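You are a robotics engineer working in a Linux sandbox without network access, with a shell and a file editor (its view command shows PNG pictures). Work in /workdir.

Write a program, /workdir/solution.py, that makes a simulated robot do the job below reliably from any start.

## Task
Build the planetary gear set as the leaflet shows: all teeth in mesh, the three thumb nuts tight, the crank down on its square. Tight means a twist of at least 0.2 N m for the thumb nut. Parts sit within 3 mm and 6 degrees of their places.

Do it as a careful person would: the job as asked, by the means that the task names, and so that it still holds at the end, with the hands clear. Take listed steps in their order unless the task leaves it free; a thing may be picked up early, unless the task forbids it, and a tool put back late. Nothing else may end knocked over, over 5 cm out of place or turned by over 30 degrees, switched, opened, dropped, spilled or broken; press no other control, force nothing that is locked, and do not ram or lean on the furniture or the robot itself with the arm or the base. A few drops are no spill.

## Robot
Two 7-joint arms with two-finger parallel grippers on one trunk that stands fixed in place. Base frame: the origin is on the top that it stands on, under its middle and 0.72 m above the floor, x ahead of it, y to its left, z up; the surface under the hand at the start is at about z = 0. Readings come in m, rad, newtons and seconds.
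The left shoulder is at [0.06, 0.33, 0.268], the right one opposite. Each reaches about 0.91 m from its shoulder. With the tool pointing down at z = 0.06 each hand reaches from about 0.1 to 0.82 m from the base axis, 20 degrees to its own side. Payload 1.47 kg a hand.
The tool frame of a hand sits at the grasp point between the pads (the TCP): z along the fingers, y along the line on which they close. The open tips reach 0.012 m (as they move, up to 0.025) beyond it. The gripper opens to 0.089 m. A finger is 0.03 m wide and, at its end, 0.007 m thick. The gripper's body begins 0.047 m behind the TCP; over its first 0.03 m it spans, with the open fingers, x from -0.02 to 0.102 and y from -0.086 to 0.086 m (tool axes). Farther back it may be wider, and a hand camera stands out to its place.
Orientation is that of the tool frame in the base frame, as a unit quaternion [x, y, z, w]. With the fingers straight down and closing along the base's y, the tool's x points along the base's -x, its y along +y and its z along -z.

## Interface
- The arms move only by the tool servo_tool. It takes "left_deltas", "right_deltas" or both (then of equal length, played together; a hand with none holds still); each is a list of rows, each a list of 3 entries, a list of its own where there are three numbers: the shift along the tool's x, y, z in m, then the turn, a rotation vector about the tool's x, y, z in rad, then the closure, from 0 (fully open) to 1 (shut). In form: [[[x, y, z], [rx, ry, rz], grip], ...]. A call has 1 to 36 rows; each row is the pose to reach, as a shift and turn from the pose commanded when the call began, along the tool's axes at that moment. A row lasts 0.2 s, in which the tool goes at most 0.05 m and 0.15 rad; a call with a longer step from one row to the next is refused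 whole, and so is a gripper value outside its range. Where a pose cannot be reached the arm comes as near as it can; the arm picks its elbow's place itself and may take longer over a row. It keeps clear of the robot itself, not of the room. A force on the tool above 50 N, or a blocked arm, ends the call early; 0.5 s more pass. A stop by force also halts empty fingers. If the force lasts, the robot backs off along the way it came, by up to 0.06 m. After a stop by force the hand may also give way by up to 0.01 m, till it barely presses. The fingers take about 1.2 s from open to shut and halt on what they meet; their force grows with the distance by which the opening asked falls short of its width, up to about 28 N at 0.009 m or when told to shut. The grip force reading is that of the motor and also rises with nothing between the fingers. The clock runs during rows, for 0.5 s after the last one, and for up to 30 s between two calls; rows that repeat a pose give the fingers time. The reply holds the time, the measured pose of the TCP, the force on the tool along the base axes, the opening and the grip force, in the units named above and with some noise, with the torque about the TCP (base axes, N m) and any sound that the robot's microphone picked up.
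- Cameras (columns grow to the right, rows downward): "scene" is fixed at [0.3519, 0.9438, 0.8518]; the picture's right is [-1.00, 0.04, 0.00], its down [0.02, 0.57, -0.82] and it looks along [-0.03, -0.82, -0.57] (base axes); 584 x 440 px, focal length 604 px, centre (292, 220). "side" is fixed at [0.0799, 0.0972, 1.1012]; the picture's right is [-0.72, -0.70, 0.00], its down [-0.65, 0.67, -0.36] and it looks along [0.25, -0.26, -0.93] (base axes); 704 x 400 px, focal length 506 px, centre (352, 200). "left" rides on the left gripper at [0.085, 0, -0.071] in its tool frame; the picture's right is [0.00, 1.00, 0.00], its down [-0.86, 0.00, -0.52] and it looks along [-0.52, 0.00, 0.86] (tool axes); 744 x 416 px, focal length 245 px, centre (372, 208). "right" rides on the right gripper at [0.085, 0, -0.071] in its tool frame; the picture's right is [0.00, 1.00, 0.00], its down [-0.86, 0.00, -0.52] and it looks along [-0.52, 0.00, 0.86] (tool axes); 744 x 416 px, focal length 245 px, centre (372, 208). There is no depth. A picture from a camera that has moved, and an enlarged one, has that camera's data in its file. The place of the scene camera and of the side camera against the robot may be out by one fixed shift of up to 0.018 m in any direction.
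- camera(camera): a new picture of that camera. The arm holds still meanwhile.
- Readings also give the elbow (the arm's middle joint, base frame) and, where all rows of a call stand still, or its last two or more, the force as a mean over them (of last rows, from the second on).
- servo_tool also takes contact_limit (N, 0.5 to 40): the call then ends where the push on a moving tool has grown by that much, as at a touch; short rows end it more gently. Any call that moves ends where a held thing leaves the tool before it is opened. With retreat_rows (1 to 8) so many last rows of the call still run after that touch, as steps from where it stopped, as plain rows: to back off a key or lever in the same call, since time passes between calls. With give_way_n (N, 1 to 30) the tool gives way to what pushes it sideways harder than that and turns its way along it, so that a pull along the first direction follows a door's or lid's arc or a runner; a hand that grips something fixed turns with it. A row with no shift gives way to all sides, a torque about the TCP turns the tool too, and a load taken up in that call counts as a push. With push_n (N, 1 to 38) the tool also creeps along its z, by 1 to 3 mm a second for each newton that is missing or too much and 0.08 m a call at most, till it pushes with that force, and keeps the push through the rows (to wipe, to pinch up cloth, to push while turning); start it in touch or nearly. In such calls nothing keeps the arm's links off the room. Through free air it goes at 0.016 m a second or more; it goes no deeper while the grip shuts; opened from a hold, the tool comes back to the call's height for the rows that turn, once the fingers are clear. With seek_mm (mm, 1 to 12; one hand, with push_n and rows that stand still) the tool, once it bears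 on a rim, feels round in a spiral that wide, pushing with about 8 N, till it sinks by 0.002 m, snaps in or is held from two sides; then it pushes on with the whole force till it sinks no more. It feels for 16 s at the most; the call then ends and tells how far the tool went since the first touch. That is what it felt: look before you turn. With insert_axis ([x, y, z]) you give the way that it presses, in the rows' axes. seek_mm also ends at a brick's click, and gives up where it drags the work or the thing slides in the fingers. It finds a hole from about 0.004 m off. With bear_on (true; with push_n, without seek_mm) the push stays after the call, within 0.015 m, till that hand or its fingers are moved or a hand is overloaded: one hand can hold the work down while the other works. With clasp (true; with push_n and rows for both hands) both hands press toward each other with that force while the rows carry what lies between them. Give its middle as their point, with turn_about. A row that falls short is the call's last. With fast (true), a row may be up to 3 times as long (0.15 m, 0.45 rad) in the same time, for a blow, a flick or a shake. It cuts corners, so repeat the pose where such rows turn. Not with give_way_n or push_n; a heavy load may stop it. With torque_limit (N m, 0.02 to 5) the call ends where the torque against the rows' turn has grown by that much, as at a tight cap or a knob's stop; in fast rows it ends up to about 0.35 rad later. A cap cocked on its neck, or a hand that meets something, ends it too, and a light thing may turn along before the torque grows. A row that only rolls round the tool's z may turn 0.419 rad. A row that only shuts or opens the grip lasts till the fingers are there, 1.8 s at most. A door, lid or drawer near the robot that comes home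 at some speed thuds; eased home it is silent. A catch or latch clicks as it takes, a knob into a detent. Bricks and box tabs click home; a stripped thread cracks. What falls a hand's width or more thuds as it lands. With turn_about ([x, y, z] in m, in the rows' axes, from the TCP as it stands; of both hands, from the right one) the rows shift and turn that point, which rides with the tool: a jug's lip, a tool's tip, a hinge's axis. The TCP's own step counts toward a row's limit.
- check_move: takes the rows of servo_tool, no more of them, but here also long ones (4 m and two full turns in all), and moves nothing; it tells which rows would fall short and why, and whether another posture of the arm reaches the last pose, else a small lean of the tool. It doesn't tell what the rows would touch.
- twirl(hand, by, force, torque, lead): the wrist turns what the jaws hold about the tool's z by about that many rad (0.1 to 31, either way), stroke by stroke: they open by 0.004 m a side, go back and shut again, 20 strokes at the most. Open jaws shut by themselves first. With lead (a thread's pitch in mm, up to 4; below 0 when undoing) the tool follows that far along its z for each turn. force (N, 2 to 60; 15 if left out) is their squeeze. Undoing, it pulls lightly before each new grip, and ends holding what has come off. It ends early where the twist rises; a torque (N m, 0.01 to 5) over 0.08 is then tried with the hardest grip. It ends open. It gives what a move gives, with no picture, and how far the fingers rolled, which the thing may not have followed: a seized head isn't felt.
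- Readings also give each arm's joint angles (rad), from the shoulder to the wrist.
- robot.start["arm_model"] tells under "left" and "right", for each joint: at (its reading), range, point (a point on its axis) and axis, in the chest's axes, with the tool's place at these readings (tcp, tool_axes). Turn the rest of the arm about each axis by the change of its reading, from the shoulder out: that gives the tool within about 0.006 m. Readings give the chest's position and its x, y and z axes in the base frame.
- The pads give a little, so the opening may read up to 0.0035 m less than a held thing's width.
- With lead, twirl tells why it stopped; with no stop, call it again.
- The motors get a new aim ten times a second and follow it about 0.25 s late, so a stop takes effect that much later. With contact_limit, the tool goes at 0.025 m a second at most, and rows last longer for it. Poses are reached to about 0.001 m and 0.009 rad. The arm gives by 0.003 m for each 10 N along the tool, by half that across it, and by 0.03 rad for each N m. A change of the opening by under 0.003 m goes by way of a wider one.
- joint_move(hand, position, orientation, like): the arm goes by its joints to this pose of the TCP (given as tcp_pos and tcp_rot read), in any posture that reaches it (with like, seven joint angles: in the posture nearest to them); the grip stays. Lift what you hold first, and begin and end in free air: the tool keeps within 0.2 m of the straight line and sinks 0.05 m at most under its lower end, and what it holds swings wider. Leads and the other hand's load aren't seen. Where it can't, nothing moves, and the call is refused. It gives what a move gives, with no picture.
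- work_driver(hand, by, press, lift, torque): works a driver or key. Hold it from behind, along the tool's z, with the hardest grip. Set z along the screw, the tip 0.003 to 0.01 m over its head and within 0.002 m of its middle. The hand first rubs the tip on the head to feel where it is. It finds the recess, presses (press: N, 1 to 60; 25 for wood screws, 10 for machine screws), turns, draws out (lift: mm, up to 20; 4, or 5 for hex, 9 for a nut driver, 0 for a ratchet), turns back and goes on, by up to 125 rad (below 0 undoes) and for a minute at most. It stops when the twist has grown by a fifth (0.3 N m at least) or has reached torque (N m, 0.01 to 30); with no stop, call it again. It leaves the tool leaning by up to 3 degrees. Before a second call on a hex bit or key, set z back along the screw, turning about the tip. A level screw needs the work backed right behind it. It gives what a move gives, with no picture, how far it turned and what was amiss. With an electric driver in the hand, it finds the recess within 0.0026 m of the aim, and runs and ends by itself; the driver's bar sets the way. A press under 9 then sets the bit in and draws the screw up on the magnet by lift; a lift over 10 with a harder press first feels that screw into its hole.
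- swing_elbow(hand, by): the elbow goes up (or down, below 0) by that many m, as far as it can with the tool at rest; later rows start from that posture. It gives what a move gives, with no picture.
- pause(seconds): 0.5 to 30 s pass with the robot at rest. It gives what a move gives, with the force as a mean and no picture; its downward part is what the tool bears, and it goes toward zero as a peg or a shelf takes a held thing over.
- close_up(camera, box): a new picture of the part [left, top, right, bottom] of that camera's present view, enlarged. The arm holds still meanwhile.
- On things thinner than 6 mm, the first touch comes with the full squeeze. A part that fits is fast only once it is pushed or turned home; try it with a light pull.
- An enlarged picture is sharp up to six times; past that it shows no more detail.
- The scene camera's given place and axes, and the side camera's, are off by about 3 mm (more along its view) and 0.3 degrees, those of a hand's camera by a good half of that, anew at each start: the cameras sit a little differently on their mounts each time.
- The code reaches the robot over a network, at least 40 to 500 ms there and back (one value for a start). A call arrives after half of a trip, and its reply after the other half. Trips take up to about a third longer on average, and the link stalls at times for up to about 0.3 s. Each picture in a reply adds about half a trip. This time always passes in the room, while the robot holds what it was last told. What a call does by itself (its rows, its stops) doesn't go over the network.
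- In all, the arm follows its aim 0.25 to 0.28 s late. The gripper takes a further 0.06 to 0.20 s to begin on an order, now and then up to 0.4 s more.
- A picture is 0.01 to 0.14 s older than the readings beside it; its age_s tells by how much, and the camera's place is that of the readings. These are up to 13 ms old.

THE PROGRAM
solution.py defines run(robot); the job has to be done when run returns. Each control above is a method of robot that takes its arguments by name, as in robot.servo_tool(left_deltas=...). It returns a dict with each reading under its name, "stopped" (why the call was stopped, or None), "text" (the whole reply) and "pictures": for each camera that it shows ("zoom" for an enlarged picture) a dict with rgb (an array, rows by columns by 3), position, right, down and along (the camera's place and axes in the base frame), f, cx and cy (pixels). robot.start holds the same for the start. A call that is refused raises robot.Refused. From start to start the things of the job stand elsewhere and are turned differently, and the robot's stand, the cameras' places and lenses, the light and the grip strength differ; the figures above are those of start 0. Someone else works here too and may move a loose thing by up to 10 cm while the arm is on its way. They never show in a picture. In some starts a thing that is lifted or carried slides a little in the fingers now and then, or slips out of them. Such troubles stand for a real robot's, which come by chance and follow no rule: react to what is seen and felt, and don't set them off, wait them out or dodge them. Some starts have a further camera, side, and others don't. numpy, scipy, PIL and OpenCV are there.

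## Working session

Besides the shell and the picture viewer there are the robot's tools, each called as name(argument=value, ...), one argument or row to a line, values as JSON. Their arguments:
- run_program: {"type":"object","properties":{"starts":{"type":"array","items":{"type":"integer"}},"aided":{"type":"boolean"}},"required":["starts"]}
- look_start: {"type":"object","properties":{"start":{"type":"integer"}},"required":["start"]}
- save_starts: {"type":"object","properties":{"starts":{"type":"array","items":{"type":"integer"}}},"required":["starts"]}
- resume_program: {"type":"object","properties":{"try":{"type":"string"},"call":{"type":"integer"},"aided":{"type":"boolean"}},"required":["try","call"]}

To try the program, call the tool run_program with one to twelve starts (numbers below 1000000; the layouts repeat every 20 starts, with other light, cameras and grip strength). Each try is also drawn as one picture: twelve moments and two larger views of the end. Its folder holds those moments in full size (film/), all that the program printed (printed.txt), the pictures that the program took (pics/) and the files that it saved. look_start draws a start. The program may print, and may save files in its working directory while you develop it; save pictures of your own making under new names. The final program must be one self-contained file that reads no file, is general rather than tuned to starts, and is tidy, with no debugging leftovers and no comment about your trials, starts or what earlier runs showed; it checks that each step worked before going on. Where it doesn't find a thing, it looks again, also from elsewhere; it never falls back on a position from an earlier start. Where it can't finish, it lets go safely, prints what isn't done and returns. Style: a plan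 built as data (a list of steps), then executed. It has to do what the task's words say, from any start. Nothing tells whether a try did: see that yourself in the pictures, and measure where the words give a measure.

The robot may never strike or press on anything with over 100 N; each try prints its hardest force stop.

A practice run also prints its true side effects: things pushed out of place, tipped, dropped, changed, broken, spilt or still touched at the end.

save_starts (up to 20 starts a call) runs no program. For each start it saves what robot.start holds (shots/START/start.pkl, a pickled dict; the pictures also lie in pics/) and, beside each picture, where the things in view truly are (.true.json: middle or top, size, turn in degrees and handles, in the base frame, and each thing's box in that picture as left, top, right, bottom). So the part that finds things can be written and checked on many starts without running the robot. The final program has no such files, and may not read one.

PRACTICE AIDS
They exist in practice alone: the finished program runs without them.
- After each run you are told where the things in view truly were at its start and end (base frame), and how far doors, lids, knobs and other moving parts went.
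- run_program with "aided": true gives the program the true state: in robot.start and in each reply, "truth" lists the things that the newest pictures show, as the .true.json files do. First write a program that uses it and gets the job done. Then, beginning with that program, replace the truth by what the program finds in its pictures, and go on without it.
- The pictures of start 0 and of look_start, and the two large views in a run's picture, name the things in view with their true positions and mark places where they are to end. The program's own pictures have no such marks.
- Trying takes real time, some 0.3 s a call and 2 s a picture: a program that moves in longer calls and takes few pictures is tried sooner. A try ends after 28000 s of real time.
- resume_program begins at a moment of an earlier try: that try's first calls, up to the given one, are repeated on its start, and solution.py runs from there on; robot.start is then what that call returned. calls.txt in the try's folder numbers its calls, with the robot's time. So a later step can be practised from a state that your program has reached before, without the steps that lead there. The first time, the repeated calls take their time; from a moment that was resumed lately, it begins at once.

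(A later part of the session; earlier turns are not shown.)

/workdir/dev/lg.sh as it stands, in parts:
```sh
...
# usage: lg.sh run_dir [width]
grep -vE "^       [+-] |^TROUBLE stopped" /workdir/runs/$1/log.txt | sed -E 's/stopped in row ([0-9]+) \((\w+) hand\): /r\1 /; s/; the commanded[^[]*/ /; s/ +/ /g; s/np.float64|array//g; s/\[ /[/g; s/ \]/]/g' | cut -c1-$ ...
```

run_program(
  starts=[300,301,302,304,305,306,307,308,310,311,314,319],
)

```text
start 300: the program ran to its end; ended at 1262 s after 530 calls; force stops 0; side effects: none; picture: runs/024_start300/film.png
truly, at the start (base frame, m): flanged bush middle [0.315, 0.0, 0.018], turned -146.0 degrees; flanged bush middle [0.267, 0.155, 0.018], turned 23.0 degrees; flanged bush middle [0.284, 0.046, 0.018], turned 19.0 degrees; flanged bush middle [0.13, -0.012, 0.018], turned 174.0 degrees; sun gear middle [0.581, -0.516, 0.033], turned -31.0 degrees; planet gear middle [0.135, -0.089, 0.016], turned 38.0 degrees; planet gear middle [0.414, -0.49, 0.016], turned 174.0 degrees; planet gear middle [0.34, -0.41, 0.016], turned -79.0 degrees; ring gear middle [0.445, 0.065, 0.012], turned -87.0 degrees; gear bridge middle [0.455, -0.35, 0.008], turned -65.0 degrees; crank middle [0.264, -0.507, 0.025], turned -95.0 degrees; thumb nut middle [0.212, -0.063, 0.011], turned -12.0 degrees; thumb nut middle [0.533, -0.109, 0.011], turned -12.0 degrees; thumb nut middle [0.345, -0.305, 0.011], turned 81.0 degrees; gear set leaflet middle [0.665, -0.14, 0.133], turned -90.0 degrees
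truly, at the end (base frame, m): flanged bush middle [0.454, -0.14, 0.028], turned -132.0 degrees; flanged bush middle [0.383, -0.098, 0.028], turned 8.0 degrees; flanged bush middle [0.406, -0.14, 0.028], turned 2.0 degrees; flanged bush middle [0.382, -0.182, 0.028], turned 159.0 degrees; sun gear middle [0.407, -0.14, 0.046], turned 13.0 degrees; planet gear middle [0.382, -0.182, 0.029], turned 33.0 degrees; planet gear middle [0.383, -0.099, 0.029], turned -58.0 degrees; planet gear middle [0.455, -0.141, 0.029], turned -60.0 degrees; ring gear middle [0.407, -0.141, 0.022], turned -95.0 degrees; gear bridge middle [0.419, -0.14, 0.054], turned -90.0 degrees; crank middle [0.407, -0.145, 0.088], turned -77.0 degrees; thumb nut middle [0.382, -0.182, 0.063], turned -54.0 degrees; thumb nut middle [0.454, -0.14, 0.063], turned 162.0 degrees; thumb nut middle [0.382, -0.098, 0.063], turned 161.0 degrees; gear set leaflet middle [0.665, -0.14, 0.133], turned -90.0 degrees
bridge on the studs: stopped in row 9 (right hand): the held thing left the tool; the commanded pose is now the measured one
thumb nut on stud 3: the thumb nut has slipped out
The gear set is built.

start 301: the program ran to its end; ended at 1192 s after 468 calls; force stops 0; side effects: none; picture: runs/024_start301/film.png
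truly, at the start (base frame, m): flanged bush middle [0.11, 0.002, 0.018], turned 127.0 degrees; flanged bush middle [0.211, 0.145, 0.018], turned 56.0 degrees; flanged bush middle [0.156, -0.087, 0.018], turned 165.0 degrees; flanged bush middle [0.228, 0.231, 0.018], turned 18.0 degrees; sun gear middle [0.329, -0.409, 0.033], turned 116.0 degrees; planet gear middle [0.42, -0.419, 0.016], turned 66.0 degrees; planet gear middle [0.136, -0.182, 0.016], turned 18.0 degrees; planet gear middle [0.179, -0.397, 0.016], turned -5.0 degrees; ring gear middle [0.421, 0.11, 0.012], turned 104.0 degrees; gear bridge middle [0.441, -0.275, 0.008], turned 45.0 degrees; crank middle [0.532, -0.517, 0.025], turned -6.0 degrees; thumb nut middle [0.329, -0.287, 0.011], turned -130.0 degrees; thumb nut middle [0.206, -0.064, 0.011], turned -89.0 degrees; thumb nut middle [0.159, -0.033, 0.011], turned 91.0 degrees; lower arm middle [0.311, -0.809, 0.067], turned -90.0 degrees; arm turret middle [0.186, -0.801, 0.028], turned -90.0 degrees
truly, at the end (base frame, m): flanged bush middle [0.454, -0.14, 0.028], turned 145.0 degrees; flanged bush middle [0.382, -0.098, 0.028], turned 67.0 degrees; flanged bush middle [0.407, -0.14, 0.028], turned 173.0 degrees; flanged bush middle [0.382, -0.182, 0.028], turned -30.0 degrees; sun gear middle [0.407, -0.14, 0.046], turned 164.0 degrees; planet gear middle [0.454, -0.14, 0.029], turned 60.0 degrees; planet gear middle [0.382, -0.182, 0.029], turned -30.0 degrees; planet gear middle [0.382, -0.098, 0.029], turned 122.0 degrees; ring gear middle [0.405, -0.14, 0.022], turned 55.0 degrees; gear bridge middle [0.4, -0.129, 0.054], turned 30.0 degrees; crank middle [0.411, -0.142, 0.088], turned -16.0 degrees; thumb nut middle [0.454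, -0.14, 0.063], turned -150.0 degrees; thumb nut middle [0.382, -0.098, 0.063], turned -110.0 degrees; thumb nut middle [0.382, -0.182, 0.063], turned 36.0 degrees; gear set leaflet middle [0.653, -0.118, 0.133], turned -93.0 degrees
The gear set is built.

start 302: the program ran to its end; ended at 1230 s after 459 calls; force stops 0; side effects: none; picture: runs/024_start302/film.png
truly, at the start (base frame, m): flanged bush middle [0.156, 0.22, 0.018], turned 152.0 degrees; flanged bush middle [0.218, 0.016, 0.018], turned -146.0 degrees; flanged bush middle [0.313, -0.188, 0.018], turned 167.0 degrees; flanged bush middle [0.313, 0.374, 0.018], turned -66.0 degrees; sun gear middle [0.142, -0.138, 0.033], turned -6.0 degrees; planet gear middle [0.265, -0.375, 0.016], turned 69.0 degrees; planet gear middle [0.399, -0.127, 0.016], turned -142.0 degrees; planet gear middle [0.357, -0.287, 0.016], turned 81.0 degrees; ring gear middle [0.399, 0.217, 0.012], turned -103.0 degrees; gear bridge middle [0.188, -0.257, 0.008], turned -93.0 degrees; crank middle [0.358, -0.408, 0.025], turned -93.0 degrees; thumb nut middle [0.162, 0.122, 0.011], turned 73.0 degrees; thumb nut middle [0.266, -0.136, 0.011], turned -34.0 degrees; thumb nut middle [0.475, -0.118, 0.011], turned -90.0 degrees; gear set leaflet middle [0.621, -0.004, 0.133], turned -91.0 degrees; scrap tray middle [0.341, 0.485, 0.018], turned -90.0 degrees
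truly, at the end (base frame, m): flanged bush middle [0.332, -0.031, 0.028], turned 112.0 degrees; flanged bush middle [0.404, 0.011, 0.028], turned -128.0 degrees; flanged bush middle [0.356, 0.01, 0.028], turned 168.0 degrees; flanged bush middle [0.332, 0.051, 0.028], turned -171.0 degrees; sun gear middle [0.357, 0.01, 0.046], turned 16.0 degrees; planet gear middle [0.332, -0.031, 0.029], turned 149.0 degrees; planet gear middle [0.405, 0.01, 0.029], turned -63.0 degrees; planet gear middle [0.332, 0.052, 0.029], turned 29.0 degrees; ring gear middle [0.357, 0.01, 0.022], turned -115.0 degrees; gear bridge middle [0.368, 0.009, 0.054], turned -90.0 degrees; crank middle [0.361, 0.011, 0.088], turned 17.0 degrees; thumb nut middle [0.332, 0.052, 0.063], turned 79.0 degrees; thumb nut middle [0.332, -0.031, 0.063], turned -59.0 degrees; thumb nut middle [0.404, 0.01, 0.063], turned 174.0 degrees; gear set leaflet middle [0.621, -0.004, 0.133], turned -91.0 degrees
The gear set is built.

start 304: the program ran to its end; ended at 1203 s after 506 calls; force stops 0; side effects: none; picture: runs/024_start304/film.png
truly, at the start (base frame, m): flanged bush middle [0.246, -0.159, 0.018], turned 153.0 degrees; flanged bush middle [0.262, -0.09, 0.018], turned 15.0 degrees; flanged bush middle [0.183, -0.028, 0.018], turned -27.0 degrees; flanged bush middle [0.172, -0.236, 0.018], turned -66.0 degrees; sun gear middle [0.237, -0.319, 0.033], turned 102.0 degrees; planet gear middle [0.327, -0.405, 0.016], turned -99.0 degrees; planet gear middle [0.352, -0.292, 0.016], turned 51.0 degrees; planet gear middle [0.478, -0.527, 0.016], turned -38.0 degrees; ring gear middle [0.425, 0.12, 0.012], turned 15.0 degrees; gear bridge middle [0.481, -0.32, 0.008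], turned -52.0 degrees; crank middle [0.443, -0.421, 0.025], turned 4.0 degrees; thumb nut middle [0.238, 0.064, 0.011], turned 21.0 degrees; thumb nut middle [0.269, -0.208, 0.011], turned 152.0 degrees; thumb nut middle [0.144, -0.187, 0.011], turned -131.0 degrees; gear set leaflet middle [0.673, -0.142, 0.133], turned -90.0 degrees; lower arm middle [0.311, -0.809, 0.067], turned -90.0 degrees
truly, at the end (base frame, m): flanged bush middle [0.454, -0.14, 0.028], turned -162.0 degrees; flanged bush middle [0.406, -0.14, 0.028], turned 11.0 degrees; flanged bush middle [0.382, -0.182, 0.028], turned -42.0 degrees; flanged bush middle [0.382, -0.098, 0.028], turned -47.0 degrees; sun gear middle [0.407, -0.141, 0.046], turned 121.0 degrees; planet gear middle [0.382, -0.098, 0.029], turned 43.0 degrees; planet gear middle [0.454, -0.14, 0.029], turned 44.0 degrees; planet gear middle [0.382, -0.182, 0.029], turned 44.0 degrees; ring gear middle [0.406, -0.139, 0.022], turned 40.0 degrees; gear bridge middle [0.4, -0.13, 0.054], turned 30.0 degrees; crank middle [0.411, -0.138, 0.088], turned 31.0 degrees; thumb nut middle [0.454, -0.14, 0.063], turned -49.0 degrees; thumb nut middle [0.382, -0.098, 0.063], turned -140.0 degrees; thumb nut middle [0.382, -0.182, 0.063], turned 178.0 degrees; gear set leaflet middle [0.673, -0.142, 0.133], turned -90.0 degrees
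The gear set is built.

start 305: the program ran to its end; ended at 1649 s after 650 calls; force stops 0; side effects: none; picture: runs/024_start305/film.png
truly, at the start (base frame, m): flanged bush middle [0.22, 0.234, 0.018], turned -19.0 degrees; flanged bush middle [0.241, -0.122, 0.018], turned 60.0 degrees; flanged bush middle [0.27, 0.246, 0.018], turned 51.0 degrees; flanged bush middle [0.273, -0.053, 0.018], turned -52.0 degrees; sun gear middle [0.257, -0.307, 0.033], turned -132.0 degrees; planet gear middle [0.422, -0.535, 0.016], turned -40.0 degrees; planet gear middle [0.147, -0.105, 0.016], turned -27.0 degrees; planet gear middle [0.385, -0.428, 0.016], turned -179.0 degrees; ring gear middle [0.429, 0.052, 0.012], turned 19.0 degrees; gear bridge middle [0.405, -0.307, 0.008], turned 88.0 degrees; crank middle [0.532, -0.486, 0.025], turned -171.0 degrees; thumb nut middle [0.284, 0.009, 0.011], turned 151.0 degrees; thumb nut middle [0.127, 0.106, 0.011], turned 67.0 degrees; thumb nut middle [0.215, 0.02, 0.011], turned -124.0 degrees; gear set leaflet middle [0.665, -0.14, 0.133], turned -90.0 degrees; scrap tray middle [0.391, 0.335, 0.018], turned -90.0 degrees
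truly, at the end (base frame, m): flanged bush middle [0.382, -0.181, 0.028], turned -65.0 degrees; flanged bush middle [0.454, -0.14, 0.028], turned 104.0 degrees; flanged bush middle [0.406, -0.14, 0.028], turned -18.0 degrees; sun gear middle [0.407, -0.14, 0.046], turned -108.0 degrees; planet gear middle [0.382, -0.181, 0.029], turned 30.0 degrees; planet gear middle [0.454, -0.141, 0.029], turned 32.0 degrees; planet gear middle [0.382, -0.098, 0.029], turned -58.0 degrees; ring gear middle [0.406, -0.14, 0.022], turned -65.0 degrees; gear bridge middle [0.4, -0.151, 0.054], turned 150.0 degrees; crank middle [0.403, -0.138, 0.088], turned 162.0 degrees; thumb nut middle [0.382, -0.098, 0.063], turned 170.0 degrees; thumb nut middle [0.382, -0.182, 0.063], turned 14.0 degrees; thumb nut middle [0.454, -0.14, 0.063], turned 168.0 degrees; gear set leaflet middle [0.665, -0.14, 0.133], turned -90.0 degrees
bush on the middle pin: stopped in row 9 (left hand): the held thing left the tool; the commanded pose is now the measured one
sun gear on the middle bush: stopped in row 9 (left hand): the held thing left the tool; the commanded pose is now the measured one
bridge on the studs: the bridge does not go on
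The gear set is built.

start 306: the program ran to its end; ended at 1117 s after 448 calls; force stops 0; side effects: none; picture: runs/024_start306/film.png
truly, at the start (base frame, m): flanged bush middle [0.295, 0.094, 0.018], turned -38.0 degrees; flanged bush middle [0.218, 0.079, 0.018], turned 178.0 degrees; flanged bush middle [0.207, -0.039, 0.018], turned -9.0 degrees; flanged bush middle [0.199, 0.178, 0.018], turned 125.0 degrees; sun gear middle [0.517, -0.445, 0.033], turned -179.0 degrees; planet gear middle [0.388, -0.422, 0.016], turned 170.0 degrees; planet gear middle [0.317, -0.295, 0.016], turned -49.0 degrees; planet gear middle [0.516, -0.34, 0.016], turned -9.0 degrees; ring gear middle [0.452, 0.217, 0.012], turned -95.0 degrees; gear bridge middle [0.511, -0.219, 0.008], turned -60.0 degrees; crank middle [0.228, -0.149, 0.025], turned 57.0 degrees; thumb nut middle [0.254, -0.062, 0.011], turned -2.0 degrees; thumb nut middle [0.519, 0.074, 0.011], turned -56.0 degrees; thumb nut middle [0.143, -0.264, 0.011], turned -128.0 degrees; gear set leaflet middle [0.665, -0.04, 0.133], turned -90.0 degrees; scrap tray middle [0.391, 0.435, 0.018], turned -90.0 degrees
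truly, at the end (base frame, m): flanged bush middle [0.406, -0.04, 0.028], turned 22.0 degrees; flanged bush middle [0.454, -0.04, 0.028], turned -143.0 degrees; flanged bush middle [0.382, 0.002, 0.028], turned 6.0 degrees; flanged bush middle [0.382, -0.081, 0.028], turned 116.0 degrees; sun gear middle [0.407, -0.04, 0.046], turned -121.0 degrees; planet gear middle [0.454, -0.04, 0.029], turned 166.0 degrees; planet gear middle [0.382, -0.082, 0.029], turned -15.0 degrees; planet gear middle [0.382, 0.002, 0.029], turned 106.0 degrees; ring gear middle [0.406, -0.04, 0.022], turned -110.0 degrees; gear bridge middle [0.418, -0.041, 0.054], turned -90.0 degrees; crank middle [0.411, -0.042, 0.088], turned -31.0 degrees; thumb nut middle [0.382, 0.002, 0.063], turned 21.0 degrees; thumb nut middle [0.454, -0.04, 0.063], turned -107.0 degrees; thumb nut middle [0.382, -0.082, 0.063], turned -134.0 degrees; gear set leaflet middle [0.665, -0.04, 0.133], turned -90.0 degrees
The gear set is built.

start 307: the program ran to its end; ended at 1361 s after 496 calls; force stops 0; side effects: none; picture: runs/024_start307/film.png
truly, at the start (base frame, m): flanged bush middle [0.241, -0.054, 0.018], turned 159.0 degrees; flanged bush middle [0.236, 0.238, 0.018], turned 124.0 degrees; flanged bush middle [0.28, -0.171, 0.018], turned 149.0 degrees; flanged bush middle [0.158, -0.085, 0.018], turned 151.0 degrees; sun gear middle [0.371, -0.281, 0.033], turned 146.0 degrees; planet gear middle [0.229, -0.273, 0.016], turned 81.0 degrees; planet gear middle [0.134, -0.217, 0.016], turned 125.0 degrees; planet gear middle [0.411, -0.522, 0.016], turned -176.0 degrees; ring gear middle [0.421, 0.101, 0.012], turned 9.0 degrees; gear bridge middle [0.512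, -0.319, 0.008], turned -60.0 degrees; crank middle [0.69, -0.442, 0.025], turned -140.0 degrees; thumb nut middle [0.265, 0.027, 0.011], turned -71.0 degrees; thumb nut middle [0.299, -0.312, 0.011], turned -147.0 degrees; thumb nut middle [0.384, -0.4, 0.011], turned -40.0 degrees; gear set leaflet middle [0.67, -0.159, 0.133], turned -90.0 degrees; lower arm middle [0.311, -0.809, 0.067], turned -90.0 degrees
truly, at the end (base frame, m): flanged bush middle [0.406, -0.139, 0.028], turned 159.0 degrees; flanged bush middle [0.382, -0.181, 0.028], turned 77.0 degrees; flanged bush middle [0.454, -0.14, 0.028], turned 169.0 degrees; flanged bush middle [0.382, -0.098, 0.028], turned 159.0 degrees; sun gear middle [0.406, -0.14, 0.046], turned 165.0 degrees; planet gear middle [0.382, -0.098, 0.029], turned 60.0 degrees; planet gear middle [0.382, -0.181, 0.029], turned 118.0 degrees; planet gear middle [0.454, -0.14, 0.029], turned -149.0 degrees; ring gear middle [0.406, -0.139, 0.022], turned 45.0 degrees; gear bridge middle [0.418, -0.14, 0.054], turned -90.0 degrees; crank middle [0.411, -0.14, 0.088], turned -15.0 degrees; thumb nut middle [0.382, -0.098, 0.063], turned -50.0 degrees; thumb nut middle [0.382, -0.181, 0.063], turned -127.0 degrees; thumb nut middle [0.454, -0.14, 0.063], turned -31.0 degrees; gear set leaflet middle [0.67, -0.159, 0.133], turned -90.0 degrees
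bush on stud 2: the jaws missed the bush
The gear set is built.

start 308: the program ran to its end; ended at 1290 s after 542 calls; force stops 0; side effects: none; picture: runs/024_start308/film.png
truly, at the start (base frame, m): flanged bush middle [0.181, 0.263, 0.018], turned 148.0 degrees; flanged bush middle [0.301, 0.241, 0.018], turned 67.0 degrees; flanged bush middle [0.237, 0.287, 0.018], turned -9.0 degrees; flanged bush middle [0.307, 0.351, 0.018], turned 13.0 degrees; sun gear middle [0.215, 0.089, 0.033], turned 55.0 degrees; planet gear middle [0.362, -0.235, 0.016], turned -113.0 degrees; planet gear middle [0.384, -0.142, 0.016], turned -83.0 degrees; planet gear middle [0.285, -0.13, 0.016], turned -74.0 degrees; ring gear middle [0.458, 0.266, 0.012], turned -86.0 degrees; gear bridge middle [0.509, -0.216, 0.008], turned -82.0 degrees; crank middle [0.422, -0.39, 0.025], turned -158.0 degrees; thumb nut middle [0.204, -0.065, 0.011], turned -150.0 degrees; thumb nut middle [0.14, 0.191, 0.011], turned 167.0 degrees; thumb nut middle [0.257, -0.022, 0.011], turned 94.0 degrees; gear set leaflet middle [0.665, 0.01, 0.133], turned -90.0 degrees; scrap tray middle [0.391, 0.485, 0.018], turned -90.0 degrees
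truly, at the end (base frame, m): flanged bush middle [0.382, 0.051, 0.028], turned 113.0 degrees; flanged bush middle [0.406, 0.01, 0.028], turned 22.0 degrees; flanged bush middle [0.382, -0.031, 0.028], turned -39.0 degrees; flanged bush middle [0.454, 0.011, 0.028], turned -9.0 degrees; sun gear middle [0.407, 0.01, 0.046], turned 30.0 degrees; planet gear middle [0.382, 0.051, 0.029], turned -15.0 degrees; planet gear middle [0.382, -0.031, 0.029], turned -46.0 degrees; planet gear middle [0.454, 0.011, 0.029], turned -105.0 degrees; ring gear middle [0.406, 0.011, 0.022], turned -40.0 degrees; gear bridge middle [0.418, 0.011, 0.054], turned -90.0 degrees; crank middle [0.403, 0.008, 0.088], turned -150.0 degrees; thumb nut middle [0.382, 0.052, 0.063], turned -142.0 degrees; thumb nut middle [0.382, -0.032, 0.063], turned 101.0 degrees; thumb nut middle [0.454, 0.01, 0.063], turned 120.0 degrees; gear set leaflet middle [0.665, 0.01, 0.133], turned -90.0 degrees
thumb nut on stud 1: stopped in row 1 (right hand): the held thing left the tool; the commanded pose is now the measured one
The gear set is built.

start 310: the program ran to its end; ended at 1580 s after 675 calls; force stops 0; side effects: none; picture: runs/024_start310/film.png
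truly, at the start (base frame, m): flanged bush middle [0.215, 0.394, 0.018], turned 90.0 degrees; flanged bush middle [0.424, 0.08, 0.018], turned 152.0 degrees; flanged bush middle [0.076, 0.026, 0.018], turned -13.0 degrees; flanged bush middle [0.151, 0.155, 0.018], turned -96.0 degrees; sun gear middle [0.079, -0.088, 0.033], turned -124.0 degrees; planet gear middle [0.094, -0.183, 0.016], turned 2.0 degrees; planet gear middle [0.256, -0.277, 0.016], turned -90.0 degrees; planet gear middle [0.48, -0.345, 0.016], turned -171.0 degrees; ring gear middle [0.314, 0.236, 0.012], turned -83.0 degrees; gear bridge middle [0.411, -0.169, 0.008], turned -60.0 degrees; crank middle [0.292, -0.189, 0.025], turned 46.0 degrees; thumb nut middle [0.198, -0.102, 0.011], turned -52.0 degrees; thumb nut middle [0.188, -0.196, 0.011], turned 117.0 degrees; thumb nut middle [0.413, -0.057, 0.011], turned -175.0 degrees; gear set leaflet middle [0.565, 0.01, 0.133], turned -90.0 degrees
truly, at the end (base frame, m): flanged bush middle [0.282, -0.032, 0.028], turned 66.0 degrees; flanged bush middle [0.306, 0.01, 0.028], turned -142.0 degrees; flanged bush middle [0.354, 0.01, 0.028], turned -36.0 degrees; flanged bush middle [0.282, 0.052, 0.028], turned 67.0 degrees; sun gear middle [0.306, 0.01, 0.046], turned -89.0 degrees; planet gear middle [0.354, 0.01, 0.029], turned -14.0 degrees; planet gear middle [0.281, 0.052, 0.029], turned -75.0 degrees; planet gear middle [0.282, -0.032, 0.029], turned -107.0 degrees; ring gear middle [0.306, 0.011, 0.022], turned -110.0 degrees; gear bridge middle [0.318, 0.011, 0.054], turned -90.0 degrees; crank middle [0.306, 0.015, 0.088], turned 91.0 degrees; thumb nut middle [0.282, 0.052, 0.063], turned -13.0 degrees; thumb nut middle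 [0.354, 0.01, 0.063], turned 154.0 degrees; thumb nut middle [0.282, -0.031, 0.063], turned 97.0 degrees; gear set leaflet middle [0.565, 0.01, 0.133], turned -90.0 degrees; new module middle [0.166, 0.515, 0.016], turned -90.0 degrees
bush on stud 2: the bush has slipped out
thumb nut on stud 1: no hand could get at the thumb nut
The gear set is built.

start 311: the program ran to its end; ended at 1234 s after 519 calls; force stops 0; side effects: none; picture: runs/024_start311/film.png
truly, at the start (base frame, m): flanged bush middle [0.142, 0.133, 0.018], turned -16.0 degrees; flanged bush middle [0.208, -0.01, 0.018], turned 87.0 degrees; flanged bush middle [0.099, 0.037, 0.018], turned -14.0 degrees; flanged bush middle [0.138, 0.199, 0.018], turned -35.0 degrees; sun gear middle [0.246, -0.109, 0.033], turned -22.0 degrees; planet gear middle [0.208, -0.229, 0.016], turned -60.0 degrees; planet gear middle [0.347, -0.324, 0.016], turned 48.0 degrees; planet gear middle [0.487, -0.205, 0.016], turned -136.0 degrees; ring gear middle [0.374, 0.202, 0.012], turned 104.0 degrees; gear bridge middle [0.586, -0.379, 0.008], turned -3.0 degrees; crank middle [0.453, -0.425, 0.025], turned -90.0 degrees; thumb nut middle [0.236, 0.134, 0.011], turned 97.0 degrees; thumb nut middle [0.145, -0.124, 0.011], turned -34.0 degrees; thumb nut middle [0.202, 0.04, 0.011], turned 5.0 degrees; gear set leaflet middle [0.665, -0.04, 0.133], turned -90.0 degrees
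truly, at the end (base frame, m): flanged bush middle [0.382, 0.002, 0.028], turned 0.0 degrees; flanged bush middle [0.454, -0.04, 0.028], turned 119.0 degrees; flanged bush middle [0.406, -0.04, 0.028], turned 26.0 degrees; flanged bush middle [0.382, -0.082, 0.028], turned -67.0 degrees; sun gear middle [0.407, -0.04, 0.046], turned -30.0 degrees; planet gear middle [0.382, -0.082, 0.029], turned -105.0 degrees; planet gear middle [0.382, 0.002, 0.029], turned 169.0 degrees; planet gear middle [0.454, -0.041, 0.029], turned -138.0 degrees; ring gear middle [0.405, -0.042, 0.022], turned 60.0 degrees; gear bridge middle [0.401, -0.029, 0.054], turned 30.0 degrees; crank middle [0.411, -0.042, 0.088], turned -30.0 degrees; thumb nut middle [0.382, 0.002, 0.063], turned 102.0 degrees; thumb nut middle [0.382, -0.081, 0.063], turned -88.0 degrees; thumb nut middle [0.454, -0.04, 0.063], turned -77.0 degrees; gear set leaflet middle [0.665, -0.04, 0.133], turned -90.0 degrees
The gear set is built.

start 314: the program ran to its end; ended at 1612 s after 599 calls; force stops 0; side effects: none; picture: runs/024_start314/film.png
truly, at the start (base frame, m): flanged bush middle [0.212, 0.206, 0.018], turned 161.0 degrees; flanged bush middle [0.476, 0.14, 0.018], turned -94.0 degrees; flanged bush middle [0.222, 0.086, 0.018], turned -169.0 degrees; flanged bush middle [0.118, 0.194, 0.018], turned 5.0 degrees; sun gear middle [0.336, -0.165, 0.033], turned -176.0 degrees; planet gear middle [0.25, -0.141, 0.016], turned 127.0 degrees; planet gear middle [0.08, -0.179, 0.016], turned -105.0 degrees; planet gear middle [0.253, -0.251, 0.016], turned -38.0 degrees; ring gear middle [0.404, 0.27, 0.012], turned 97.0 degrees; gear bridge middle [0.461, -0.169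, 0.008], turned -60.0 degrees; crank middle [0.545, -0.286, 0.025], turned -16.0 degrees; thumb nut middle [0.187, 0.314, 0.011], turned -110.0 degrees; thumb nut middle [0.121, 0.106, 0.011], turned 1.0 degrees; thumb nut middle [0.179, -0.097, 0.011], turned -18.0 degrees; gear set leaflet middle [0.615, 0.01, 0.133], turned -90.0 degrees; scrap tray middle [0.341, 0.485, 0.018], turned -90.0 degrees
truly, at the end (base frame, m): flanged bush middle [0.332, 0.051, 0.028], turned 11.0 degrees; flanged bush middle [0.404, 0.011, 0.028], turned -34.0 degrees; flanged bush middle [0.356, 0.011, 0.028], turned -114.0 degrees; flanged bush middle [0.332, -0.031, 0.028], turned -25.0 degrees; sun gear middle [0.356, 0.011, 0.046], turned -163.0 degrees; planet gear middle [0.332, -0.031, 0.029], turned 89.0 degrees; planet gear middle [0.404, 0.011, 0.029], turned -2.0 degrees; planet gear middle [0.332, 0.051, 0.029], turned -31.0 degrees; ring gear middle [0.356, 0.011, 0.022], turned 65.0 degrees; gear bridge middle [0.368, 0.01, 0.054], turned -90.0 degrees; crank middle [0.36, 0.012, 0.088], turned 17.0 degrees; thumb nut middle [0.332, -0.031, 0.063], turned 151.0 degrees; thumb nut middle [0.332, 0.052, 0.063], turned 3.0 degrees; thumb nut middle [0.404, 0.01, 0.063], turned 26.0 degrees; gear set leaflet middle [0.615, 0.01, 0.133], turned -90.0 degrees
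bush on stud 2: the bush has slipped out
planet gear 1 in mesh: the arm fell short
The gear set is built.

start 319: the program ran to its end; ended at 1458 s after 547 calls; force stops 0; side effects: none; picture: runs/024_start319/film.png
truly, at the start (base frame, m): flanged bush middle [0.288, 0.028, 0.018], turned -85.0 degrees; flanged bush middle [0.456, 0.024, 0.018], turned 175.0 degrees; flanged bush middle [0.273, 0.086, 0.018], turned -35.0 degrees; flanged bush middle [0.244, 0.166, 0.018], turned 179.0 degrees; sun gear middle [0.419, -0.283, 0.033], turned -23.0 degrees; planet gear middle [0.253, -0.125, 0.016], turned 171.0 degrees; planet gear middle [0.315, -0.252, 0.016], turned -96.0 degrees; planet gear middle [0.5, -0.234, 0.016], turned -6.0 degrees; ring gear middle [0.417, 0.171, 0.012], turned -21.0 degrees; gear bridge middle [0.332, -0.499, 0.008], turned -152.0 degrees; crank middle [0.504, -0.415, 0.025], turned -116.0 degrees; thumb nut middle [0.206, 0.019, 0.011], turned 91.0 degrees; thumb nut middle [0.156, -0.096, 0.011], turned -165.0 degrees; thumb nut middle [0.155, 0.044, 0.011], turned 83.0 degrees; gear set leaflet middle [0.655, -0.097, 0.133], turned -90.0 degrees; lower arm middle [0.311, -0.759, 0.067], turned -90.0 degrees
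truly, at the end (base frame, m): flanged bush middle [0.382, -0.048, 0.028], turned -79.0 degrees; flanged bush middle [0.454, -0.09, 0.028], turned -142.0 degrees; flanged bush middle [0.406, -0.09, 0.028], turned -100.0 degrees; flanged bush middle [0.382, -0.131, 0.028], turned 137.0 degrees; sun gear middle [0.406, -0.09, 0.046], turned -3.0 degrees; planet gear middle [0.383, -0.048, 0.029], turned 75.0 degrees; planet gear middle [0.383, -0.131, 0.029], turned -40.0 degrees; planet gear middle [0.454, -0.09, 0.029], turned 108.0 degrees; ring gear middle [0.408, -0.09, 0.022], turned 1.0 degrees; gear bridge middle [0.418, -0.089, 0.054], turned -90.0 degrees; crank middle [0.406, -0.094, 0.088], turned -93.0 degrees; thumb nut middle [0.454, -0.09, 0.063], turned -36.0 degrees; thumb nut middle [0.382, -0.131, 0.063], turned 141.0 degrees; thumb nut middle [0.382, -0.048, 0.063], turned 90.0 degrees; gear set leaflet middle [0.655, -0.097, 0.133], turned -90.0 degrees
ring gear in mesh: the ring gear is not in its place
The gear set is built.
```

```bash
cd /workdir; grep -c LEANT runs/024_start*/log.txt | grep -v ":0"; ls runs/024_start319 | tr '\n' ' '; echo; sed -n '/STEP ring/,/STEP bridge/p' runs/024_start319/log.txt | grep -vE "^       [+-] |unwind|^            to" | sed -E 's/ +/ /g' | cut -c1-170 | head -44; for s in runs/024_start*; do echo -n "$s: "; grep -E "built ring" $s/log.txt | sed -E 's/ +/ /g; s/\[ /[/' | awk '{printf "(%s,%s) ", $4,$5}' | tr -d '['; echo; done
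```

```text
calls.txt elbow.txt film film.png log.txt pics printed.txt solution.py 
STEP ring gear in mesh 471.1
 approach right [ 347.41 206.96 28.9 0. 0. -116.51] 0.25 18 18 [0]
 seen [416.6 170.66 0. 0. 0. 8.48] 0.765 [(array([417., 171., 0., 0.]), np.float64(0.37))]
 close [416.56 170.6 0. 0. 0. 8.63] [-0.04 -0.06 2.63] 0.675 1047
 gripped [-0.23 -0.56 1. 0.02 0.26 -0.03] 17.8 [-0.8, 0.2, 2.0] 28.0
 in hand [ 0.13 -0.56 1.04] [-0.16 0.4 0.58] 0.719 808
 plate [-0.68 -0.21 0.04 1.02] 0.828 320 [405.56 -89.5 0.01 0. 0. -0.02]
 down [ 1.09 -0.23 15.63] [-0.2, 0.2, -0.9] [0.01, 0.09, 0.04] 17.8
 worked None [ 1.67 -0.05 10.83 -0.18 -0.14 29.95]
 down [ 1.47 -0.05 0.83] [-0.8, -0.1, 1.0] [-0.07, 0.09, -0.03] 17.8
 plate [0.11 0.13 0.19 0.21] 0.7 424 [405.66 -89.37 0.21 0. 0. -0.01]
 inspect ring gear [ 1.31 0.03 -0.86 -4.74] 0.212 1029
 plate [ 0.16 0.11 -0.17 -1.31] 0.733 367 [405.82 -89.26 0.04 0. 0. -0.09]
 inspect ring gear [ 0.74 0.83 0.02 -2.67] 0.242 1152
 plate [-0.12 -0.09 -0.61 0.28] 0.704 369 [405.7 -89.35 -0.57 0. 0. -0.07]
 inspect ring gear [ 2.11 2.01 -0.11 16.79] 0.706 997
 plate [ 0.29 -0.16 0.59 -0.71] 0.69 378 [405.99 -89.51 0.02 0. 0. -0.11]
 inspect ring gear [ 2.03 2.45 -0.49 15.21] 0.685 1027
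TROUBLE the ring gear is not in its place 535.2 [404.7 -89.3 160.9 0.07 0.09 103.81] 88.9
 plate [0.13 0.09 0.05 0.33] 0.683 378 [406.11 -89.43 0.06 0. 0. -0.09]
 inspect ring gear [ 2.03 2.45 -0.5 14.11] 0.691 1024
 plate [-0.37 -0.01 -0.5 0.53] 0.692 367 [405.74 -89.44 -0.44 0. 0. -0.06]
 inspect ring gear [ 2.06 2. -0.17 16. ] 0.709 996
 plate [-0.02 0.06 0.3 0.01] 0.712 364 [405.72 -89.38 -0.14 0. 0. -0.06]
 inspect ring gear [ 1.13 0.66 -0.68 -18.33] 0.303 1011
 stock [405.93 -89.39 0. 0. 0. -0.11] [556.73 -97.38 0. 0. 0. 0.25] [529.09 541.44 0. 0. 0. 0.05] ['ring gear']
 located ring gear [408.32 -86.73 9.85 0.09 0.13 -29.18] 0.158 0.65 3079 2.049
 stock [405.93 -89.39 0. 0. 0. -0.11] [556.73 -97.38 0. 0. 0. 0.25] [529.09 541.44 0. 0. 0. 0.05] []
 approach left [452.28 -22.05 38.79 -0. 0. 145.82] 1.825 18 18 [0]
 seen [407.94 -86.71 9.85 0.09 0.13 -29.21] 0.782 []
 close [407.62 -86.83 9.85 0.09 0.13 -29.16] [-0.32 -0.12 0.79] 0.74 686
 gripped [-0.07 0.39 -0.39 -0.25 0.04 -0.02] 17.9 [-0.6, 0.4, -0.3] 28.0
 in hand [-0.45 -0.5 0.35] [-0.26 0.11 0.37] 0.725 780
 plate [-0.34 -0. -0.06 -0.01] 0.732 307 [405.82 -88.99 -0.06 0. 0. -0.1 ]
 down [ 0.37 -0.32 0.24] [0.3, -0.5, 0.8] [0.07, 0.11, 0.02] 17.9
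 plate [-0.1 0.15 -0.25 0.38] 0.631 401 [405.72 -88.84 -0.31 0. 0. -0.08]
 inspect ring gear [ 1.93 -0.55 0.06 20.58] 0.746 1148
 built sun gear [ 0.28 -0.07 13. 0. 0. 86.93] [ 0.28 -0.07 -63.73] 0.708 648
 built planet gear [ 48.29 -0.17 13. 0. 0. 137.8 ] [ 0.29 -0.17 35.54] 0.766 565
 built planet gear [ -23.1 41.49 13. 0. 0. -104.95] [ 0.9 -0.08 -4.56] 0.78 466
 built planet gear [-22.76 -40.8 13. 0. 0. 76.6 ] [ 1.24 0.77 44.18] 0.474 467
STEP bridge on the studs 667.1
runs/024_start300: (0.62,-0.92) (0.3,-1.12) (0.7,-1.22) (0.86,-1.67) (0.84,-1.27) (0.77,-0.61) (0.69,-1.07) (0.63,-0.66) 
runs/024_start301: (-1.01,-0.2) (-1.36,0.08) (-0.95,0.13) (-0.9,-0.5) (-0.93,0.) (-1.13,0.12) (-1.18,0.18) (-1.33,0.07) 
runs/024_start302: (0.44,0.01) (0.27,-0.35) (0.49,-0.46) (0.63,-0.94) (0.59,-0.91) (0.38,-0.19) (0.53,-0.54) (0.22,-0.32) 
runs/024_start304: (0.16,1.03) (0.11,1.5) (-0.02,1.49) (0.49,0.83) (0.28,0.85) (0.79,1.17) (0.25,1.93) (-0.22,1.56) 
runs/024_start305: (-0.22,0.22) (-0.41,0.57) (-0.22,0.56) (0.1,-0.15) (-0.46,0.53) (-0.36,0.68) (-0.25,0.7) (-0.66,0.56) 
runs/024_start306: (-0.25,0.18) (-0.19,0.28) (-0.15,0.18) (0.13,-0.36) (0.63,-0.21) (-0.11,0.4) (0.05,0.37) (-0.27,0.36) 
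runs/024_start307: (-0.45,0.78) (-0.25,0.87) (-0.4,0.85) (0.2,0.25) (0.03,0.75) (-0.14,0.95) (-0.1,1.) (-0.11,1.18) 
runs/024_start308: (-0.37,1.2) (-0.47,1.2) (-0.18,1.48) (-0.09,1.17) (-0.24,1.11) (-0.09,1.54) (0.02,0.92) (-0.1,1.23) 
runs/024_start310: (-0.66,1.09) (-0.49,1.) (-0.57,1.02) (-0.08,1.01) (-0.41,1.08) (-0.27,0.87) (-0.28,0.84) (-0.35,0.54) 
runs/024_start311: (-1.44,-2.41) (-1.62,-2.21) (-1.41,-2.31) (-1.14,-2.78) (-1.3,-2.79) (-1.22,-1.81) (-1.38,-1.89) (-1.62,-2.09) 
runs/024_start314: (-0.22,1.05) (-0.66,0.78) (-0.1,0.57) (-0.11,0.24) (-0.24,0.33) (0.23,0.67) (-0.,0.05) (-0.61,0.78) 
runs/024_start319: (1.86,-0.52) (1.6,-0.47) (1.94,-0.58) (2.05,-1.08) (1.92,-0.93) (1.89,-0.46) (2.04,-0.56) (1.9,-1.02) 
```

```bash
cd /workdir && cat > dev/ringstat.py <<'EOF'
import re,glob,sys,numpy as np
np.set_printoptions(precision=1,suppress=True,linewidth=200)
def nums(s): return np.array([float(x) for x in re.findall(r'-?\d+\.?\d*(?:e-?\d+)?',s.replace('float64',''))])
for f in sorted(sum((glob.glob(f'/workdir/runs/{r}_*/log.txt') for r in sys.argv[1:]),[])):
    t=open(f).read()
    if 'STEP ring' not in t or 'STEP bridge' not in t: continue
    seg=t[t.index('STEP ring'):t.index('STEP bridge')].split('\n')
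    if any('DROPPED' in l for l in seg): continue
    g=lambda k:[nums(l) for l in seg if l.strip().startswith(k)]
    calls=g('down'); ins=[x for x in g('inspect ring') if x[4]>0.4]; ih=g('in hand')
    later=[nums(l) for l in t.split('\n') if 'built ring' in l]
    if not ins: continue
    # grip direction from elbow log not known: use stop line
    st=[l for l in seg if l.strip().startswith('down')]
    print(f.split('/')[-2][4:].replace('start',''), 'n',len(calls),'first',calls[0][:3],'last',calls[-1][:3],'tq',(calls[-1][6:9]*100),'insp',ins[0][:2],round(ins[0][3]),'|%.1f|'%np.hypot(*ins[0][:2]),'skip',len(g('inspect ring'))-len(ins),'end |%.1f|'%np.hypot(*np.mean([l[:2] for l in later[-3:]],0)) if later else '', 'inhand',ih[0][3:6])
EOF
./py dev/ringstat.py 018 024
```

```text
200 n 1 first [ 0.3 -0.3  0.7] last [ 0.3 -0.3  0.7] tq [-11.  -4.  -5.] insp [-0.3 -0.3] 0 |0.4| skip 0 end |0.6| inhand [0.  0.  0.3]
203 n 1 first [ 1.2  0.2 -0. ] last [ 1.2  0.2 -0. ] tq [-10.   2.   1.] insp [0.8 0.3] -6 |0.8| skip 0 end |1.0| inhand [0.1 0.1 0.2]
209 n 1 first [-0.3 -1.1 -0.7] last [-0.3 -1.1 -0.7] tq [ 1.  9. -2.] insp [-0.2 -1.1] 8 |1.1| skip 0 end |1.7| inhand [-0.2 -0.1  0.1]
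212 n 1 first [ 0.4 -0.7  0.4] last [ 0.4 -0.7  0.4] tq [-13.   1.  -1.] insp [ 0.1 -1.2] 6 |1.2| skip 0 end |1.3| inhand [ 0.1 -0.2  0. ]
213 n 1 first [ 0.2  1.8 -0.4] last [ 0.2  1.8 -0.4] tq [-11.   2.  -2.] insp [0.1 1.7] 4 |1.7| skip 0 end |2.5| inhand [-0.1 -0.1  0.7]
214 n 1 first [ 0.7 -0.7  0.8] last [ 0.7 -0.7  0.8] tq [-4. -8.  4.] insp [ 0.8 -0.3] 7 |0.8| skip 0 end |0.8| inhand [-0.  -0.1  0.4]
215 n 1 first [-0.  -0.8  0.7] last [-0.  -0.8  0.7] tq [ 6. -7. -2.] insp [-0.6 -1.1] -4 |1.2| skip 0 end |1.1| inhand [-0.3 -0.1 -0.7]
216 n 1 first [ 1.3  0.8 -0. ] last [ 1.3  0.8 -0. ] tq [-7. -7.  0.] insp [0.8 0.2] 3 |0.9| skip 0 end |1.2| inhand [ 0.2 -0.   0.6]
217 n 1 first [ 0.3 -0.6  0.9] last [ 0.3 -0.6  0.9] tq [ 0. -7.  4.] insp [-0.2 -0.3] 9 |0.3| skip 0 end |0.3| inhand [0.2 0.1 0.3]
218 n 1 first [ 0.3  0.6 -0.1] last [ 0.3  0.6 -0.1] tq [-14.  -9.  -6.] insp [0.4 0.5] 3 |0.6| skip 0 end |1.1| inhand [0.  0.  0.4]
219 n 1 first [ 0.5  0.1 -1.2] last [ 0.5  0.1 -1.2] tq [-18.   3.   1.] insp [ 0.4 -0.6] 10 |0.7| skip 0 end |0.2| inhand [0.1 0.1 0.3]
300 n 1 first [ 0.9 -0.9 -0. ] last [ 0.9 -0.9 -0. ] tq [ 0. -9.  2.] insp [ 0.4 -1. ] 5 |1.1| skip 0 end |1.0| inhand [0.  0.1 0.2]
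301 n 1 first [-0.4  0.6 -0.4] last [-0.4  0.6 -0.4] tq [19.  5.  2.] insp [-0.3  0.5] 2 |0.6| skip 0 end |1.2| inhand [-0.1 -0.1 -0.2]
302 n 1 first [ 1.2 -0.1  0.5] last [ 1.2 -0.1  0.5] tq [ -1. -10.   0.] insp [ 0.3 -0.3] 2 |0.4| skip 0 end |0.5| inhand [0.1 0.  0.5]
304 n 1 first [ 0.7  0.7 -0.2] last [ 0.7  0.7 -0.2] tq [ 4.  7. -2.] insp [0.7 0.8] 7 |1.0| skip 0 end |1.6| inhand [-0.1  0.1  0.6]
305 n 1 first [ 0.2  0.  -0.2] last [ 0.2  0.  -0.2] tq [  3. -10.  -2.] insp [-0.3  0.4] -6 |0.5| skip 0 end |0.8| inhand [-0.1  0.2 -0.2]
306 n 1 first [ 0.5  0.2 -0.5] last [ 0.5  0.2 -0.5] tq [-11.  -8.  -2.] insp [ 0.6 -0.4] -5 |0.7| skip 0 end |0.4| inhand [ 0.1 -0.  -0.4]
307 n 1 first [ 0.9  0.6 -0.1] last [ 0.9  0.6 -0.1] tq [ 0. -4.  3.] insp [0.4 0.3] 9 |0.5| skip 0 end |1.0| inhand [0.2 0.2 0.3]
308 n 1 first [-0.3  1.2 -0. ] last [-0.3  1.2 -0. ] tq [-9. -6. -1.] insp [-0.2  1.3] -3 |1.3| skip 0 end |1.2| inhand [-0.1  0.1  0.6]
310 n 1 first [ 0.1  1.5 -0.4] last [ 0.1  1.5 -0.4] tq [-1. -8. -2.] insp [-0.3  1.1] 1 |1.1| skip 0 end |0.8| inhand [-0.1 -0.   0.5]
311 n 1 first [-1.1 -1.2 -1.3] last [-1.1 -1.2 -1.3] tq [0. 1. 1.] insp [-0.8 -1.8] 0 |1.9| skip 0 end |2.4| inhand [ 0.1  0.2 -0.3]
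314 n 3 first [1.4 0.2 2.3] last [0.6 0.8 0.6] tq [17.  4. -2.] insp [-0.2  0.8] 0 |0.8| skip 0 end |0.5| inhand [0.7 1.6 0.3]
319 n 3 first [ 1.1 -0.2 15.6] last [ 0.4 -0.3  0.2] tq [ 7. 11.  2.] insp [2.1 2. ] 17 |2.9| skip 3 end |2.1| inhand [-0.2  0.4  0.6]
```

```bash
cd /workdir && sed -n '/STEP sun/,/STEP ring/p' runs/024_start319/log.txt | grep -E "STEP|inspect|built|down|worked|in hand" | sed -E 's/ +/ /g' | cut -c1-120; echo; sed -n '/STEP planet gear 3/,/STEP bridge/p' runs/024_start314/log.txt | grep -E "STEP|inspect|built|down|worked|in hand" | sed -E 's/ +/ /g' | cut -c1-120
```

```text
STEP sun gear on the middle bush 249.3
 in hand [ 0.52 -0.46 -0.12] [-0.27 0.49 -0.21] 0.788 534
 down [ 0.87 0.85 13.19] [-0.9, 0.2, -0.5] [-0.02, 0.02, 0.03] 21.7
 worked None [ 0.97 0.43 12.79 0.07 0.07 89.77]
 down [ 0.67 0.23 -0.21] [-0.5, 0.3, 1.1] [0.0, 0.0, -0.01] 21.7
 inspect sun gear [ 0.19 0.26 -0.68 -5.05] 0.672 775
STEP planet gear 1 in mesh 330.1
 in hand [ 0.28 0.46 -0.46] [ 0.13 0.78 -0.16] 0.783 402
 down [ 1.07 0.65 -0.66] [-0.5, -0.2, 0.2] [0.0, 0.04, -0.01] 27.9
 inspect planet gear [ 0.73 0.81 -0.3 -0.21] 0.731 593
 built sun gear [ 0.59 0.26 13. 0. 0. 89.52] [0.6 0.26 0.65] 0.505 619
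STEP planet gear 2 in mesh 371.4
 in hand [ 0.55 -0.34 0.33] [-0.06 0.27 -0.01] 0.853 392
 down [ 0.28 0.67 30.67] [0.7, 0.2, -0.6] [-0.02, -0.02, 0.03] 27.8
 worked None [ -23.86 42.62 26.57 -0.48 -0.25 -104.55]
 down [ 0.11 1.65 12.87] [0.4, -0.8, 0.4] [0.0, 0.0, -0.02] 27.8
 in hand [ 0.48 -0.16 -0.14] [ 1.07 2.86 -0.22] 0.817 386
 down [ 0.7 0.68 -0.42] [-0.3, -1.1, -0.3] [-0.02, -0.01, 0.04] 27.8
 inspect planet gear [ 0.33 -0.16 -1.27 1.49] 0.775 541
 built sun gear [ 0.22 0.25 13. 0. 0. 90.61] [ 0.22 0.25 19.11] 0.598 652
 built planet gear [ 48.49 0.79 13. 0. 0. 135.67] [ 0.49 0.79 -1.13] 0.552 484
STEP planet gear 3 in mesh 434.8
 in hand [-0.28 0.41 -0.14] [-0.11 0.68 -0.08] 0.824 400
 down [ 0.08 -1.18 0.02] [0.2, -0.8, -0.4] [-0.01, 0.02, -0.01] 28.0
 inspect planet gear [-0.83 -0.81 -0.42 -5.7 ] 0.757 593
 built sun gear [ 0.27 0.05 13. 0. 0. 90.58] [ 0.27 0.05 -0.66] 0.555 565
 built planet gear [ 48.62 0.7 13. 0. 0. 135.76] [0.62 0.7 1.66] 0.692 586
 built planet gear [ -23.15 40.86 13. 0. 0. -104.68] [ 0.85 -0.71 -0.96] 0.701 438
STEP ring gear in mesh 471.1

STEP planet gear 3 in mesh 592.6
 in hand [-0.19 -0.69 -0.4 ] [-0.18 0.7 -0.26] 0.805 396
 down [ 0.32 0.62 -0.29] [-0.2, 0.5, -0.4] [-0.01, 0.01, 0.03] 26.9
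 inspect planet gear [-0.1 0.66 -0.1 -2.33] 0.673 635
 built sun gear [-0.4 0.81 13. 0. 0. 14.89] [-0.4 0.82 5.33] 0.642 617
 built planet gear [48.07 -0.07 13. 0. 0. 89.97] [ 0.07 -0.07 -0.11] 0.664 516
 built planet gear [-23.89 40.81 13. 0. 0. 30.58] [ 0.1 -0.76 -3.68] 0.633 460
STEP ring gear in mesh 625.0
 in hand? [-1.4 -0.66 -0.73] [0.71 1.63 0.26] 0.24 817
 in hand [-1.64 0.15 0.03] [-0.99 -1.85 1.06] 0.451 854
 down [1.36 0.18 2.32] [-0.3, 1.0, 0.0] [0.04, -0.04, 0.03] 18.1
 worked None [ 0.35 0.03 12. 0.35 -0.14 -24.99]
 down [-0.23 0.84 2.59] [-0.9, 0.8, 1.5] [0.15, -0.05, 0.04] 18.1
 in hand [ 1.96 -0.59 -1.93] [0.03 0.09 1.5 ] 0.732 875
 down [0.63 0.8 0.56] [-1.3, 0.5, 1.4] [0.17, 0.04, -0.02] 18.1
 inspect ring gear [-0.24 0.76 0.24 0.17] 0.754 1164
 built sun gear [-0.23 0.57 13. 0. 0. 14.01] [ -0.23 0.57 -15.36] 0.745 674
 built planet gear [47.62 0.21 13. 0. 0. 90.02] [-0.38 0.21 0.84] 0.736 553
 built planet gear [-23.6 41.13 13. 0. 0. 30.05] [ 0.4 -0.44 -9.15] 0.795 521
 built planet gear [-24.05 -40.57 13. 0. 0. -29.72] [-0.04 1. -4.14] 0.842 449
STEP bridge on the studs 689.6
```

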